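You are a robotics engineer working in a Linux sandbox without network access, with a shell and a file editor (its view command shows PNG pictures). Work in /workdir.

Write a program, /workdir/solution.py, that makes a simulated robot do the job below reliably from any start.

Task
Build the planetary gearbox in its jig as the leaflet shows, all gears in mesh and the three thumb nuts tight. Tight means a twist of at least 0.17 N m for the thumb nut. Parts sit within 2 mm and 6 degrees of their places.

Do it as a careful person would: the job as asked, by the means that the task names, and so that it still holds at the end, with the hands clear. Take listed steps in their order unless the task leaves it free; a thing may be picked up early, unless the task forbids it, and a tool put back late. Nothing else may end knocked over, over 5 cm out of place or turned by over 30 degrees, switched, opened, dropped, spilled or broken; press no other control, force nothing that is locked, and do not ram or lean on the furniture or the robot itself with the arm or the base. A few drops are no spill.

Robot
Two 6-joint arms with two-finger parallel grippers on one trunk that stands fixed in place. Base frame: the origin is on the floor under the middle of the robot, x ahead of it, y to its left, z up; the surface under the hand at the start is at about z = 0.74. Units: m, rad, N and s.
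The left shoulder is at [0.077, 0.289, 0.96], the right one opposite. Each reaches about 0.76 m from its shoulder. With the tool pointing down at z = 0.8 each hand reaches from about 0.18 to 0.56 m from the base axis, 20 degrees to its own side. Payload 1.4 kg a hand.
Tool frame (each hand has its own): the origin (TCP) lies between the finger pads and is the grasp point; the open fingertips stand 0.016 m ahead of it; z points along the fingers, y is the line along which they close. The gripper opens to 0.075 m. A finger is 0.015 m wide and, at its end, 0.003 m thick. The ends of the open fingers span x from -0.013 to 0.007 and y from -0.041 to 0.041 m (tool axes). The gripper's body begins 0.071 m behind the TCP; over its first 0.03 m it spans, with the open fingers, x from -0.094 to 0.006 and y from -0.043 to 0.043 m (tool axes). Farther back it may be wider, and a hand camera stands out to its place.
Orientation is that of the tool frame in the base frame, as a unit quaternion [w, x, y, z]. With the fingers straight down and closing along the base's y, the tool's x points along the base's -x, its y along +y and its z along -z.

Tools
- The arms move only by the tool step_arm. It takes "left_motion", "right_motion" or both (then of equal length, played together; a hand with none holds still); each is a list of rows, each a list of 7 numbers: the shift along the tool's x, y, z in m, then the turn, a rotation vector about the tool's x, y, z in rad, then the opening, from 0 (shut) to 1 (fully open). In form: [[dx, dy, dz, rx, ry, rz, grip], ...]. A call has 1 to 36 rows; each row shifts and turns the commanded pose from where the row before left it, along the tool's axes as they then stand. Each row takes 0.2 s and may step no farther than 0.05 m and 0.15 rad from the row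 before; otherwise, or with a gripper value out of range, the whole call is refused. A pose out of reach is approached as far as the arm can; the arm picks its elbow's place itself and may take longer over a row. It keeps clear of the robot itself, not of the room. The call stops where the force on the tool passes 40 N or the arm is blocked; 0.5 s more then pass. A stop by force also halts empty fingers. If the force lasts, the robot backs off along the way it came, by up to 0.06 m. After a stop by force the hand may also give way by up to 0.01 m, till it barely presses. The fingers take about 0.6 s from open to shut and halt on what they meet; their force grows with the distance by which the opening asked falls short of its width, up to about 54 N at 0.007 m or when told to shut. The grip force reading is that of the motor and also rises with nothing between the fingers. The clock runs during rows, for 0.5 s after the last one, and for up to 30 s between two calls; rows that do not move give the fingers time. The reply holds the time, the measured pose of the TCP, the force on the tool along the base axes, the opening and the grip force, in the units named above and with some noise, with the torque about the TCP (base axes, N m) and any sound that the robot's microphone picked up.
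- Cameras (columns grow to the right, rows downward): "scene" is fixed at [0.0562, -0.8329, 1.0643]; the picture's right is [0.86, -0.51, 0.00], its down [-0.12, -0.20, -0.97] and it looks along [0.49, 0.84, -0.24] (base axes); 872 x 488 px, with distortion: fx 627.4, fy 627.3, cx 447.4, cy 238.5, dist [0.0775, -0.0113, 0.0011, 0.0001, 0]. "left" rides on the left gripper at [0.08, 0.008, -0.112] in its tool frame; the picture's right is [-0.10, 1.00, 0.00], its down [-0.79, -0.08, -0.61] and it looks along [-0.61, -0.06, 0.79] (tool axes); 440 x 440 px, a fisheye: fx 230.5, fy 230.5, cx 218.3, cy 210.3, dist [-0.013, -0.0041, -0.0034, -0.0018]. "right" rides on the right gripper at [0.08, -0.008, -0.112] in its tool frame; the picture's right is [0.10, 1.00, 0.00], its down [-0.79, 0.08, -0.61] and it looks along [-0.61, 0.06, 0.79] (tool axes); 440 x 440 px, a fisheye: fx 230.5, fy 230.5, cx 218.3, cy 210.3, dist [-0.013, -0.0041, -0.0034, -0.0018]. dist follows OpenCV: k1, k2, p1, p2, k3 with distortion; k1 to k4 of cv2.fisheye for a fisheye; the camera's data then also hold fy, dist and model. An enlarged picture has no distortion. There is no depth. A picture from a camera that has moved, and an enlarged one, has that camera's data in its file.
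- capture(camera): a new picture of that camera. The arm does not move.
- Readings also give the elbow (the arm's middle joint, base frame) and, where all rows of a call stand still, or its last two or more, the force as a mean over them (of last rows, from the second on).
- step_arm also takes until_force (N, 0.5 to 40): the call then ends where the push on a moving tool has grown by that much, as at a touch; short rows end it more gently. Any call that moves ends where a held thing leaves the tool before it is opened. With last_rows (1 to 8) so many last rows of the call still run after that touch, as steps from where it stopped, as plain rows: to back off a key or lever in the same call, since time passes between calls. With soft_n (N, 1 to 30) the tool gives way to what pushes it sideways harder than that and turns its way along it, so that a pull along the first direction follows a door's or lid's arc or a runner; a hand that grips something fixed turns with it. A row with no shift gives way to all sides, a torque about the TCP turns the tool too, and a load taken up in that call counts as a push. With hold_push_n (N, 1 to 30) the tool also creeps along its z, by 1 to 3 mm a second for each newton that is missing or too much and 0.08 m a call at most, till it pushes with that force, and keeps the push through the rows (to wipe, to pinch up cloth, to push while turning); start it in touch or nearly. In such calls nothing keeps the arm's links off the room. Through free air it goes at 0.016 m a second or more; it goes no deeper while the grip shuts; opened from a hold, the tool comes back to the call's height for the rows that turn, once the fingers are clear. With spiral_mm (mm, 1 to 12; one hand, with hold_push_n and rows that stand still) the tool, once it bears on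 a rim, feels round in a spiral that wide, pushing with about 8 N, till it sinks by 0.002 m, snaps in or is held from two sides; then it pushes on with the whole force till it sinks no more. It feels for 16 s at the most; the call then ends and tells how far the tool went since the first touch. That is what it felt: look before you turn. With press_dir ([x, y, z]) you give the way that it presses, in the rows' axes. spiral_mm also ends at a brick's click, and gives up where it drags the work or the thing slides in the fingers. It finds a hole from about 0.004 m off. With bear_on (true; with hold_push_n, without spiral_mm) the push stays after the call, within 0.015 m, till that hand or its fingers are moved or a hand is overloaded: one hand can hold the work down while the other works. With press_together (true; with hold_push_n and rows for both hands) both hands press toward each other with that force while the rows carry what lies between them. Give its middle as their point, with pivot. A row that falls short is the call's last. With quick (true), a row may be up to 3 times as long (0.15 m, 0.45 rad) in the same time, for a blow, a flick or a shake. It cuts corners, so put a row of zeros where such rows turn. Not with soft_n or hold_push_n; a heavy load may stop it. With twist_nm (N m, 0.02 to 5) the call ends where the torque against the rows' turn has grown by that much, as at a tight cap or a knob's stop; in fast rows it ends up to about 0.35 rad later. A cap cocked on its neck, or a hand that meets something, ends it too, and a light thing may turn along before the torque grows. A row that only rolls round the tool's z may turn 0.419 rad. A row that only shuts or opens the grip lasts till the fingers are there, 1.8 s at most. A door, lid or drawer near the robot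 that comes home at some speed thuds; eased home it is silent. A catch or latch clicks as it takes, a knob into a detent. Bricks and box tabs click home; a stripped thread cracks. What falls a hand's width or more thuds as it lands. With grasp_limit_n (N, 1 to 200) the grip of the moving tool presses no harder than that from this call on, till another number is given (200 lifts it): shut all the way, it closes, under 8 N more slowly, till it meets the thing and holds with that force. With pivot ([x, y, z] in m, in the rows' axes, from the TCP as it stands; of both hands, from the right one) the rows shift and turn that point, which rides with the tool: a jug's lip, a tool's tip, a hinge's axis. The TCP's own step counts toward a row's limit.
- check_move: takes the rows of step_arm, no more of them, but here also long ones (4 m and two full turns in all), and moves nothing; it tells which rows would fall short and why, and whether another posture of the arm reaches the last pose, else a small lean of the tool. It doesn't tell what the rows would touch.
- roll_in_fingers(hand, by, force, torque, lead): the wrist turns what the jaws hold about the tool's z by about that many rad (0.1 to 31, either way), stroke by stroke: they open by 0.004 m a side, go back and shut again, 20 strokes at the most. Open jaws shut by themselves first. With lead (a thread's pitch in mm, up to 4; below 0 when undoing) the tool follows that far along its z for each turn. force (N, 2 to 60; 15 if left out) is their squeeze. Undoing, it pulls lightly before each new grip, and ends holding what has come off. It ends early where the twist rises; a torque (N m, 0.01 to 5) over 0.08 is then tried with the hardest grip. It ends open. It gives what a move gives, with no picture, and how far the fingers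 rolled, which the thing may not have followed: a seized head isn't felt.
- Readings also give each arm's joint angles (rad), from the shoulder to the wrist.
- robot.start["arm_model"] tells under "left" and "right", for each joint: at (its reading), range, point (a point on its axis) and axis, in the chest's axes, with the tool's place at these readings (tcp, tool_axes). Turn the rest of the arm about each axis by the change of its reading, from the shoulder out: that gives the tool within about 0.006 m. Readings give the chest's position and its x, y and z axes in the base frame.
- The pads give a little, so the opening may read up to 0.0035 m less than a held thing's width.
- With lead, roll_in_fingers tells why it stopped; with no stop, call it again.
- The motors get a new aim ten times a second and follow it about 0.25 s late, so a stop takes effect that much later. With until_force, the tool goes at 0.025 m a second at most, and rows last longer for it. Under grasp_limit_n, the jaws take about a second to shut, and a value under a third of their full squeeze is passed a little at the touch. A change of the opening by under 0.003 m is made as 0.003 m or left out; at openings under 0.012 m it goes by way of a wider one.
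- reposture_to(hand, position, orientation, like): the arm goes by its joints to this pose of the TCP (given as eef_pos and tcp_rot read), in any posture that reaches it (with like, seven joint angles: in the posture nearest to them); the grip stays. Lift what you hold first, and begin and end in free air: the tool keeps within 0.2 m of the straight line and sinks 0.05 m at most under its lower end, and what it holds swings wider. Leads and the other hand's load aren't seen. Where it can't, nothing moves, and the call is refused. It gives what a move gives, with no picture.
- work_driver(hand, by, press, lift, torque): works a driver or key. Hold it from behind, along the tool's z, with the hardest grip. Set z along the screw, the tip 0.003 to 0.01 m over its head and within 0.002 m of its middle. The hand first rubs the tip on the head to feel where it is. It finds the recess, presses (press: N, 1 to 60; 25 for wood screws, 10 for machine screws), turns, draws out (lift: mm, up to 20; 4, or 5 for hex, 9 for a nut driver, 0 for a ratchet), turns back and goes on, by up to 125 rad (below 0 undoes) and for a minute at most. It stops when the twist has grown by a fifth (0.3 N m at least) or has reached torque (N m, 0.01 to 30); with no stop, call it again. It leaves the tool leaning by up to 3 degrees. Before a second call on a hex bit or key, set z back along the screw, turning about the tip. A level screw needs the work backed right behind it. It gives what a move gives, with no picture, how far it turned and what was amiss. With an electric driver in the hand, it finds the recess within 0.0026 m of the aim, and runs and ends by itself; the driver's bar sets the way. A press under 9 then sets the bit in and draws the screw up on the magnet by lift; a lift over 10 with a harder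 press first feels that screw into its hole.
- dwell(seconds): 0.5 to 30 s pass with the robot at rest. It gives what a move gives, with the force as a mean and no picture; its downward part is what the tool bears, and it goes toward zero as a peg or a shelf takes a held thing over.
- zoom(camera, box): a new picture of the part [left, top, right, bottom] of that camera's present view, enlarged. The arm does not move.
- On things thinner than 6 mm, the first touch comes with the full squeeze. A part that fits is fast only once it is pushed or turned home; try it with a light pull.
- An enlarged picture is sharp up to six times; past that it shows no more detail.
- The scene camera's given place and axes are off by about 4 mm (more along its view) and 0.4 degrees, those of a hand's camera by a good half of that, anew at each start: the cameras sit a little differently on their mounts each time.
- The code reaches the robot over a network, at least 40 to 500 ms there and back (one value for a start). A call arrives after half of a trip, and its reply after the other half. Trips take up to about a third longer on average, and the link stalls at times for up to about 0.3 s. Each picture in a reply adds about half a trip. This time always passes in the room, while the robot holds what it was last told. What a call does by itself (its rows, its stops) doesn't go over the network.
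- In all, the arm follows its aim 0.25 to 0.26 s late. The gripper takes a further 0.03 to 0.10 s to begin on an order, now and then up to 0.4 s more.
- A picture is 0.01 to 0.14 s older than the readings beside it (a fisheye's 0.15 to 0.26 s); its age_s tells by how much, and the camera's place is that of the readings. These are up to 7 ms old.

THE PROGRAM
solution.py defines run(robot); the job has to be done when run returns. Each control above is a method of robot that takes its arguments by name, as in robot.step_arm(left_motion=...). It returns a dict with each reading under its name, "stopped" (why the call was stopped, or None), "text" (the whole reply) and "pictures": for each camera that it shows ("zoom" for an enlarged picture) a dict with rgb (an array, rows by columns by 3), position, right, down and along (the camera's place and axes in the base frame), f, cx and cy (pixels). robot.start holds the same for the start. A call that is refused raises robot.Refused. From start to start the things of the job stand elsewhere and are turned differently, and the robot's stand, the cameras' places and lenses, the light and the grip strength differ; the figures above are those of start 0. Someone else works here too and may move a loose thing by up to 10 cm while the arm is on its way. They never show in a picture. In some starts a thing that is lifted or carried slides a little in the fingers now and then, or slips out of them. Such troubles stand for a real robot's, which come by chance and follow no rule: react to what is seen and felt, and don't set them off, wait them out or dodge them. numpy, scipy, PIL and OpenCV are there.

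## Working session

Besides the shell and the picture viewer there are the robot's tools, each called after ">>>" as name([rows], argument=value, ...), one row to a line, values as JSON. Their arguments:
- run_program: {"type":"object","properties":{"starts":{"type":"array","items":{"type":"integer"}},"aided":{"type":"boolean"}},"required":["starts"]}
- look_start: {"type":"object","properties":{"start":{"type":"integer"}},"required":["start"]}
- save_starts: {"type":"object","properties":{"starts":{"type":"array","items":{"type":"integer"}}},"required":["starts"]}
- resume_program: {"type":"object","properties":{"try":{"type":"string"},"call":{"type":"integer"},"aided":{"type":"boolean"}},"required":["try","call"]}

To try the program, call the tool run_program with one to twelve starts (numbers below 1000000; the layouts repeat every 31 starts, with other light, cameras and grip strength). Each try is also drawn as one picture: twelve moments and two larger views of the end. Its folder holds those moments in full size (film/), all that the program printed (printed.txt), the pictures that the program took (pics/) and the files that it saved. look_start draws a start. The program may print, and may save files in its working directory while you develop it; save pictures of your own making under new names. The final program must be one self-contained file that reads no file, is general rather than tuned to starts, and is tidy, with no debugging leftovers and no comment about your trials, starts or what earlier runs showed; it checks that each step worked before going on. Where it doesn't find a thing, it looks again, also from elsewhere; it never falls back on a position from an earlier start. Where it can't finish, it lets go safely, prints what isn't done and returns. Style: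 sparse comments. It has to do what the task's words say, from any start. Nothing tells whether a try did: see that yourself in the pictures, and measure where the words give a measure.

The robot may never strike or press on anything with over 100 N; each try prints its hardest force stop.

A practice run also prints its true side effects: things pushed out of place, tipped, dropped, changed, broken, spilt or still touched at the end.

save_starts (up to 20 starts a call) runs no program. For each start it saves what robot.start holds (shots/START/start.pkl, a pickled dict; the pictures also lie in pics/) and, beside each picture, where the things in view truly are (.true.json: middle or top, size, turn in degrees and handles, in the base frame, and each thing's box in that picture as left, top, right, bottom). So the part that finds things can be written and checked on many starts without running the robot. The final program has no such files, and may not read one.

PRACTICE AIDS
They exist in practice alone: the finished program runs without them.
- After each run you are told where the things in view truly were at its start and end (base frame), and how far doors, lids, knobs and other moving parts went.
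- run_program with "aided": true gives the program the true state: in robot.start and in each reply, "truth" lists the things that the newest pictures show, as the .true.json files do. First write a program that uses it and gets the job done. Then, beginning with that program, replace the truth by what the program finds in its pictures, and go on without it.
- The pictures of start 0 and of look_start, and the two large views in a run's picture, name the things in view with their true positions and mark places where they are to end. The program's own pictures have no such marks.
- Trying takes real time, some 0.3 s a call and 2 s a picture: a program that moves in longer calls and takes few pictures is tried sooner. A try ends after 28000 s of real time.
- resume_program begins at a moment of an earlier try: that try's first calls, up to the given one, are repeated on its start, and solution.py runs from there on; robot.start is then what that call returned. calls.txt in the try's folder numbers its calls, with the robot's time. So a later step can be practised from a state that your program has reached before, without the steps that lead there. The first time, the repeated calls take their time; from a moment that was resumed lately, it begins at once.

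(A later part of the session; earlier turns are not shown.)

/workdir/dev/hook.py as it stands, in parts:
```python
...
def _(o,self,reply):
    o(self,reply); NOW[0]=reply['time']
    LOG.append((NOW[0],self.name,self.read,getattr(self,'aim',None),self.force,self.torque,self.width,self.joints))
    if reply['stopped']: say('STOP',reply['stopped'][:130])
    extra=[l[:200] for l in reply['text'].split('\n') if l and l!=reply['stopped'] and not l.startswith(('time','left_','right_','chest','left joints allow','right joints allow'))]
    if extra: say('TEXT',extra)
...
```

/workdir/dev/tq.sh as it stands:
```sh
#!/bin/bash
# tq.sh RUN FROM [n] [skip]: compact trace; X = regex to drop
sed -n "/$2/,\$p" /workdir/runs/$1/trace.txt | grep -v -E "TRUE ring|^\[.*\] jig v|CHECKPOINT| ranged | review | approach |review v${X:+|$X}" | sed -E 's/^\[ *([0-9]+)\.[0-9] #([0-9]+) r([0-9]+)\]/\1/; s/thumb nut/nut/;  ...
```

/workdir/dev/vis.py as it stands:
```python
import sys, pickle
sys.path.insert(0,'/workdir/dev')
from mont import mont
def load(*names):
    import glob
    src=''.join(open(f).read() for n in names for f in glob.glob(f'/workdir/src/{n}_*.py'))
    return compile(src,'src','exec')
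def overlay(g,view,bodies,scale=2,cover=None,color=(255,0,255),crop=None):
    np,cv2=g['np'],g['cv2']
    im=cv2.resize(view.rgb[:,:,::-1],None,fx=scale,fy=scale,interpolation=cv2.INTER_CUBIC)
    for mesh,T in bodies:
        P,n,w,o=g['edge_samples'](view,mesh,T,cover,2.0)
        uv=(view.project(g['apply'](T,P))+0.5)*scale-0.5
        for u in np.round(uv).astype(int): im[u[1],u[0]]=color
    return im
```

```bash
cd /workdir; cat dev/feas.py; sed -i "s/'stops so far'//; s/'left joints allow','right joints allow'/'left joints allow','right joints allow','stops so far'/" dev/hook.py; grep -n "TRUE crank" runs/027_start132/trace.txt | head -8; X="TRUE|lower|jig v|TEXT|held" dev/tq.sh 027_start142 "=== STEP 14" 150
```

```text
# python dev/feas.py STATE kind n : feasibility of grasps for random resting poses
import sys,pickle,time; sys.path.insert(0,'/workdir/dev')
from vis import load
exec(load('a','b','c','d','dd','e','f','g','h','i','j','k'))
from scipy.spatial import ConvexHull
KINDS={k.name:k for k in KIT}
class R0:
    Refused=Exception
def bench(path):
    S=pickle.load(open('/workdir/runs/'+path,'rb')); r=R0(); r.start=S['start']; b=Fitter(r); b.jig=S['jig']; b.lay_ground(); b.clutter=S['clutter']
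    b.loose=[Part(KINDS[n],T) for n,T in S['loose']]; b.built=[Part(KINDS[n],T) for n,T in S.get('built',[])]
    for k,a in enumerate(b.arms): a.errors,a.seat,a.given_mount,a.lens=S['arms'][k]
    return b
def stable(kind):
    P=kind.mesh.points; H=ConvexHull(P); c=kind.cloud.mean(0); out=[]
    for eq,tri in zip(H.equations,H.simplices):
        n=eq[:3]; foot=c-n*(n@c+eq[3]); A=P[tri]; w=np.linalg.lstsq(np.vstack([A.T,np.ones(3)*0.01]),np.r_[foot,0.01],rcond=None)[0]
        if w.min()>-0.02:
            R=aligning(n,-EZ); t=round(tilt_of(pose(R))/DEG/6)
            if t not in [o[0] for o in out]: out.append((t,R))
    return [R for t,R in sorted(out,key=lambda o:o[0])]
if __name__=='__main__':
    b=bench(sys.argv[1]); kind=KINDS[sys.argv[2]]; step=next(s for s in STEPS[len(b.built):] if s.kind is kind); rng=np.random.default_rng(1)
    t=time.time(); g=grasps_of(kind); print(len(g.T),'grasps %.1fs'%(time.time()-t))
    part=[p for p in b.loose if p.kind is kind][0]; t=time.time(); placing=b.placing(step); plan=lambda p:b.best_grasp(p,placing); r=plan(part); print('as it lies: %.1f'%r[0],r[1].name,'w',r[4],'lean %.0f'%(np.arccos(-(part.T@r[3])[2,2])/DEG),'%.1fs'%(time.time()-t))
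    b.loose.remove(part); rel=b.relief(); u0,u1,v0,v1=map(float,sys.argv[4:8]) if len(sys.argv)>4 else (-0.2,0.15,-0.35,0.35)
    for R in stable(kind):
        res=[]
        while len(res)<int(sys.argv[3]):
            at=apply(b.jig,np.array([rng.uniform(u0,u1),rng.uniform(v0,v1),0])); RR=about(EZ,rng.uniform(0,7))@R
            T=pose(RR,at-RR@kind.mesh.middle); P=apply(T,kind.cloud); lift=(rel.heights[Relief.cells(P)]-P[:,2]).max(); T=raised(T,lift)
            if apply(T,kind.cloud)[:,2].min()>BOARD+0.001 or np.ptp(b.ground[Relief.cells(P)])>0.001: continue
            p=Part(kind,T); c=plan(p)[0]; ar=b.relief(extra=[p]); a=min(b.pick_costs(arm,p,ar)[0].min() for arm in b.arms)
            res.append('%s'%('D' if c<DIRECT else 'd' if np.isfinite(c) else 'r' if np.isfinite(a) else 'X(%.0f,%.0f)'%tuple(apply(inv(b.jig),at)[:2]*1e3)))
        print('tilt %.0f'%(tilt_of(pose(R))/DEG),' '.join(res))
1099 === STEP 14 nut
1099 PICK nut right lean 21 in part 21 tilt 1 w 24.20 slack 0.74
1107 id v335 nut OK edge 0.67 col 0.85 n 461 tilt 1 [-102.5 -234.4 -16.8] low 753.6
1114 picked width 23.7 [-0.5 -1.7 -0.4 -0.2 0.2 0.2] [0.7 0.7 3.9]
1114 goal [-26.0 -45.0 50.9 51.4] drop 0.00 lean 21 slack 0.70
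1120 goal [-26.0 -45.0 50.9 51.4] drop 0.00 lean 22 slack 0.73
1129 on course [-0.3 -0.4 -0.3 -0.5 0.7 0.7]
1136 orbit -80 got -80 [0.3 0.4 3.9] F [1.2 0.6 5.8] twist -0.015 w 23.7
1136 release tilt 0 lean 23
1139 id v347 nut OK edge 0.62 col 0.94 n 478 tilt 0 [-25.5 -44.9 57.7] low 827.9
1139 PLACED nut [-0.0 0.4 -0.0 -0.1 0.1 -1.7]
1139 SCREW right pitch 14 range 116 -44 [-26.0 -45.0 50.9]
1166 NUT v355 0.58 z 50.51 [0.1 -0.2] tilt 0.2 jig [493.2 35.8]
1180 orbit -160 got -160 [-0.8 0.7 -2.9] F [3.1 1.9 1.6] twist 0.068 w 23.4 drift [-0.8 0.6 0.1 -2.0 0.5 0.5 -0.9 -0.2 1.1]
1186 NUT v358 0.53 z 50.13 [-0.0 -0.1] tilt 0.1 jig [493.0 35.8]
1199 orbit -160 got -160 [-0.7 0.5 -2.0] F [4.7 2.3 5.2] twist 0.024 w 23.7
1206 NUT v361 0.53 z 49.60 [0.0 -0.1] tilt 0.2 jig [492.6 36.2]
1219 orbit -160 got -160 [0.5 0.1 -0.6] F [-2.3 -1.2 2.4] twist 0.026 w 23.7
1225 NUT v364 0.55 z 48.96 [0.1 -0.0] tilt 0.2 jig [493.3 36.5]
1238 orbit -160 got -160 [-0.1 -0.2 -1.5] F [-4.1 -3.4 0.7] twist 0.042 w 23.4
1244 NUT v367 0.53 z 48.63 [0.1 -0.2] tilt 0.1 jig [493.1 36.1]
1256 orbit -160 got -160 [-1.0 0.8 -1.0] F [4.4 2.7 1.5] twist 0.021 w 23.7
1263 NUT v370 0.54 z 48.23 [0.1 -0.2] tilt 0.2 jig [492.2 36.8]
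1274 orbit -160 got -160 [0.2 -0.0 -0.4] F [-3.3 -2.9 -0.9] twist 0.070 w 23.7
1281 NUT v373 0.53 z 47.89 [0.0 -0.2] tilt 0.1 jig [492.9 35.9]
1291 orbit -160 got -160 [-0.6 0.4 -0.7] F [-4.3 -4.2 -0.9] twist 0.049 w 23.4
1298 NUT v376 0.53 z 47.31 [-0.0 -0.1] tilt 0.4 jig [493.1 35.8]
1307 orbit -160 got -160 [-0.4 0.8 -0.5] F [-5.4 -3.8 0.2] twist 0.092 w 23.4
1314 NUT v379 0.49 z 46.86 [0.0 -0.1] tilt 0.2 jig [492.7 36.7]
1326 orbit -160 got -160 [1.3 -1.8 -0.8] F [4.9 3.5 1.7] twist -0.041 w 24.0
1332 NUT v382 0.51 z 46.58 [-0.1 -0.2] tilt 0.4 jig [492.7 36.3]
1345 orbit -160 got -160 [0.9 -1.3 0.2] F [-2.9 -2.0 0.1] twist 0.053 w 23.4
1351 NUT v385 0.54 z 45.94 [0.0 -0.2] tilt 0.3 jig [492.7 36.3]
1362 orbit -160 got -160 [0.4 -0.4 -0.1] F [4.2 2.6 5.1] twist 0.051 w 23.4
1368 NUT v388 0.51 z 45.47 [0.1 -0.0] tilt 0.2 jig [493.2 35.8]
1379 orbit -160 got -160 [0.3 -0.3 -0.4] F [-4.7 -3.3 1.1] twist 0.071 w 23.7
1385 NUT v391 0.54 z 45.01 [0.1 -0.0] tilt 0.1 jig [492.9 36.4]
1396 orbit -160 got -160 [-0.4 0.4 -0.7] F [5.0 3.0 2.8] twist 0.083 w 23.7
1402 NUT v394 0.52 z 44.63 [-0.1 -0.1] tilt 0.3 jig [492.8 36.9]
1412 STOP r5 the torque grew by the amount 
1412 orbit -160 got -19 [0.5 0.1 -0.7] F [-3.0 -1.5 -0.4] twist -0.118 w 23.4
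1415 NUT v397 0.55 z 44.64 [0.1 -0.2] tilt 0.3 jig [493.2 35.9]
1421 orbit -2 got -2 [-0.6 0.2 1.0] F [5.2 3.4 3.4] twist 0.232 w 23.7
1422 orbit -2 got -2 [-0.3 -0.1 0.9] F [3.2 1.3 3.1] twist 0.248 w 23.7
1423 orbit -2 got -2 [-0.2 -0.2 0.7] F [-1.8 -1.2 1.8] twist 0.275 w 23.7
1425 orbit -2 got -2 [-0.1 -0.1 0.7] F [-0.2 -0.5 0.2] twist 0.309 w 23.7
1426 orbit -2 got -2 [-0.1 -0.0 0.6] F [0.4 -0.2 2.1] twist 0.361 w 23.7
1426 TIGHT
1428 === STEP 15 nut
1428 PICK nut right lean 27 in part 28 tilt 2 w 24.20 slack 0.87
1434 id v398 nut OK edge 0.60 col 0.82 n 463 tilt 1 [33.7 -369.5 -29.7] low 740.7
1441 picked width 23.4 [1.3 -0.2 0.7 -0.0 -0.3 0.2] [1.1 0.8 2.1]
1441 goal [-26.0 45.0 50.9 25.7] drop 0.00 lean 28 slack 0.65
1448 goal [-26.0 45.0 50.9 25.7] drop 0.00 lean 29 slack 0.69
1458 on course [-0.5 -0.2 0.1 -0.7 0.7 -0.1]
1465 orbit -50 got -49 [1.2 0.8 3.8] F [-4.2 -4.3 4.9] twist 0.049 w 23.4
1465 release tilt 1 lean 31
1467 id v410 nut OK edge 0.59 col 0.93 n 447 tilt 0 [-25.6 45.1 57.7] low 828.8
1467 PLACED nut [0.0 -0.0 -0.3 0.1 0.3 2.4]
1467 SCREW left pitch 7 range 76 -132 [-26.0 45.0 50.9]
1499 NUT v418 0.59 z 50.86 [0.1 -0.2] tilt 0.3 jig [491.6 36.9]
1514 orbit -208 got -208 [0.6 0.4 -2.1] F [1.8 -2.0 6.6] twist 0.064 w 23.7 drift [1.0 2.1 0.1 -0.8 1.0 0.0 -1.5 -0.3 0.6]
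1521 NUT v421 0.57 z 50.09 [0.2 -0.0] tilt 0.1 jig [491.2 36.5]
1535 orbit -208 got -208 [1.2 0.6 -0.9] F [2.7 -0.7 6.7] twist -0.006 w 23.4
1543 NUT v424 0.61 z 49.52 [0.1 -0.1] tilt 0.1 jig [492.0 36.8]
1554 orbit -208 got -208 [0.8 0.5 1.5] F [1.8 -1.6 6.0] twist 0.034 w 23.4
1562 NUT v427 0.59 z 49.29 [-0.0 -0.3] tilt 0.1 jig [491.2 36.0]
1575 orbit -208 got -208 [1.0 0.8 -0.3] F [1.4 -3.1 2.8] twist 0.031 w 23.4
1583 NUT v430 0.59 z 48.18 [-0.0 -0.1] tilt 0.3 jig [492.2 36.8]
1596 orbit -208 got -208 [-0.5 0.1 -2.3] F [-4.4 3.5 0.7] twist 0.048 w 23.4
1604 NUT v433 0.58 z 48.00 [0.0 -0.1] tilt 0.3 jig [491.4 36.5]
1617 orbit -208 got -208 [0.3 0.3 -0.8] F [3.4 -4.1 2.6] twist 0.039 w 23.4
1624 NUT v436 0.59 z 47.37 [-0.1 -0.2] tilt 0.2 jig [491.4 36.2]
1635 orbit -208 got -208 [0.4 -0.2 -0.4] F [3.5 -1.4 3.6] twist 0.004 w 23.7
1643 NUT v439 0.59 z 46.65 [0.0 -0.0] tilt 0.4 jig [491.5 36.6]
1654 orbit -208 got -208 [0.8 -0.1 -0.2] F [-3.5 2.7 0.2] twist 0.049 w 23.7
1662 NUT v442 0.54 z 46.01 [-0.0 -0.1] tilt 0.0 jig [492.0 36.8]
1673 orbit -208 got -208 [0.2 0.4 0.4] F [3.0 -2.1 3.6] twist 0.042 w 23.7
1681 NUT v445 0.56 z 45.45 [-0.0 -0.1] tilt 0.1 jig [491.8 36.6]
1695 orbit -208 got -208 [-0.2 -0.4 0.1] F [3.5 -3.1 4.6] twist 0.084 w 24.0
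1702 NUT v448 0.56 z 45.09 [0.0 -0.2] tilt 0.2 jig [491.8 36.6]
1713 STOP r8 the torque grew by the amount 
1713 orbit -208 got -46 [-0.8 -0.4 -0.3] F [2.7 -0.4 1.8] twist -0.076 w 23.7
1716 NUT v451 0.56 z 44.69 [-0.0 -0.2] tilt 0.2 jig [491.5 37.1]
1725 orbit -2 got -2 [0.8 0.6 0.7] F [-3.9 0.7 0.2] twist 0.207 w 23.7
1726 orbit -2 got -2 [0.1 -0.4 1.1] F [0.1 -0.6 0.2] twist 0.251 w 23.7
1727 orbit -2 got -2 [0.5 -0.1 1.1] F [-3.7 1.0 -0.3] twist 0.234 w 23.7
1728 orbit -2 got -2 [0.8 0.1 1.2] F [-4.3 2.3 0.5] twist 0.064 w 23.4
1730 orbit -2 got -3 [1.7 1.2 1.5] F [-3.4 0.0 0.2] twist 0.180 w 23.4
1731 orbit -2 got -2 [1.6 1.0 1.2] F [0.4 -0.8 -0.2] twist 0.230 w 23.4
1732 orbit -2 got -3 [1.9 0.9 1.5] F [2.7 -2.2 -0.7] twist 0.289 w 23.1
1733 orbit -2 got -2 [1.6 0.4 1.3] F [-0.9 1.1 0.8] twist 0.270 w 23.1
1734 orbit -2 got -2 [1.6 0.3 1.5] F [4.8 -3.0 -0.4] twist 0.272 w 23.4
1735 orbit -2 got -2 [1.7 0.3 1.3] F [-2.7 1.9 -2.8] twist 0.359 w 23.4
1736 orbit -2 got -2 [2.0 0.5 1.2] F [-3.5 1.0 -2.5] twist 0.359 w 23.4
1736 TIGHT
1738 === STEP 16 nut
1738 PICK nut left lean 31 in part 56 tilt 87 w 24.20 slack 0.16
1750 id v452 nut no edge 0.39 col 0.42 n 193 tilt 88 [-150.8 -171.5 -23.4] low 741.0
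1750 NOT PICKED width 54.3
1750 TROUBLE the nut lost
1750 SURVEY ['nut']
1759 id v453 nut OK edge 0.58 col 0.40 n 175 tilt 89 [-151.2 -175.8 -25.1] low 739.5
1759 scan v454 [-151.5 -159.8 -17.0]
1759 lacking []
1759 PICK nut left lean 34 in part 56 tilt 89 w 24.20 slack 0.22
1770 id v455 nut OK edge 0.68 col 0.52 n 247 tilt 90 [-151.0 -175.4 -24.3] low 740.4
1770 NOT PICKED width 54.3 [0.5 -1.8 27.2 -4.6 1.5 0.1] [0.3 2.2 0.5]
1770 PICK nut left lean 30 in part 63 tilt 90 w 24.20 slack 0.22
1773 id v456 nut OK edge 0.70 col 0.53 n 253 tilt 90 [-149.5 -173.9 -24.6] low 740.1
1781 picked width 23.7 [0.9 -0.9 0.2 -0.3 -0.6 -0.0] [0.1 -5.1 1.9]
1781 goal [52.0 0.0 50.9 -102.9] drop 0.00 lean 62 slack 0.86
1795 goal [52.0 0.0 50.9 -102.9] drop 0.00 lean 62 slack 0.87
1802 OFF COURSE [-0.6 4.2 26.6 27.2 161.0 2.1]
1806 SET DOWN nut
1825 STOP r4 the force on the tool changed 
1825 release tilt 5 lean 54
1828 id v472 nut OK edge 0.61 col 0.64 n 312 tilt 0 [-70.7 -110.3 -14.7] low 753.4
1828 PICK nut left lean 28 in part 28 tilt 0 w 24.20 slack 1.00
1832 id v473 nut OK edge 0.58 col 0.76 n 470 tilt 0 [-71.1 -109.8 -14.9] low 753.2
1839 picked width 23.7 [0.7 -0.2 0.0 -0.2 -0.3 0.2] [-0.1 0.2 1.9]
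1839 goal [52.0 0.0 50.9 -102.9] drop 0.00 lean 28 slack 0.77
1848 goal [52.0 0.0 50.9 -102.9] drop 0.00 lean 28 slack 0.76
1855 on course [0.3 0.3 0.9 -1.1 -4.3 -0.1]
1861 orbit -30 got -30 [2.7 0.2 3.9] F [-1.0 0.2 6.3] twist 0.034 w 23.7
1861 release tilt 1 lean 25
1863 id v485 nut OK edge 0.68 col 0.91 n 469 tilt 0 [52.2 -0.3 58.0] low 828.7
1863 PLACED nut [0.1 -0.2 -0.2 -0.3 -0.2 -3.5]
1863 SCREW left pitch 35 range 36 -92 [52.0 0.0 50.9]
1886 JIG JUMP v490 edge 0.65 n 233 change [4.5 -9.7 5.0 -0.1 -0.1 0.1]
1886 JIG JUMP v492 edge 0.66 n 481 change [-4.7 5.7 -1.8 -0.4 -0.1 0.1]
1886 NUT v493 0.51 z 50.27 [-0.6 1.1] tilt 0.6 jig [495.6 31.5]
1900 orbit -128 got -128 [1.5 -3.6 1.7] F [-4.3 0.5 2.3] twist 0.058 w 23.7 drift [-4.4 9.6 -5.1 -6.8 9.7 -5.8 -7.2 9.0 -5.2]
1906 NUT v496 0.21 z 49.40 [-0.2 0.5] tilt 0.8 jig [491.9 31.8]
1906 NUT v499 0.22 z 49.70 [-0.1 0.0] tilt 0.3 jig [491.9 31.7]
1906 NUT v502 0.22 z 50.00 [-0.2 0.2] tilt 0.4 jig [491.9 31.8]
1922 orbit -128 got -128 [4.4 -1.7 3.8] F [-2.9 0.7 2.2] twist 0.013 w 23.7
1928 NUT v506 0.20 z 49.90 [-0.0 0.0] tilt 0.6 jig [491.4 31.9]
1928 NUT v509 0.19 z 49.54 [-0.1 0.2] tilt 1.0 jig [491.4 31.9]
1928 NUT v512 0.19 z 49.36 [-0.1 0.1] tilt 0.5 jig [491.4 31.9]
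1942 orbit -128 got -128 [4.2 -0.8 1.4] F [-2.8 0.8 2.8] twist 0.116 w 23.4
1948 NUT v516 0.21 z 48.98 [-0.2 0.3] tilt 0.9 jig [490.9 31.9]
1948 NUT v519 0.21 z 48.98 [-0.2 0.4] tilt 0.9 jig [490.9 32.0]
1948 NUT v522 0.25 z 49.42 [-0.2 0.2] tilt 0.7 jig [490.9 32.0]
1964 orbit -128 got -128 [5.5 -2.1 3.6] F [-2.1 1.4 4.5] twist 0.064 w 23.7
1970 NUT v526 0.25 z 48.79 [-0.4 0.5] tilt 0.6 jig [491.8 32.2]
1970 NUT v529 0.23 z 48.74 [-0.3 0.4] tilt 0.9 jig [491.8 32.3]
1970 NUT v532 0.25 z 48.67 [-0.3 0.5] tilt 0.8 jig [491.8 32.2]
1983 orbit -128 got -128 [4.4 -2.1 1.0] F [-4.7 0.3 0.5] twist 0.096 w 24.0
1989 NUT v536 0.26 z 48.47 [-0.2 0.3] tilt 1.7 jig [492.0 32.2]
```

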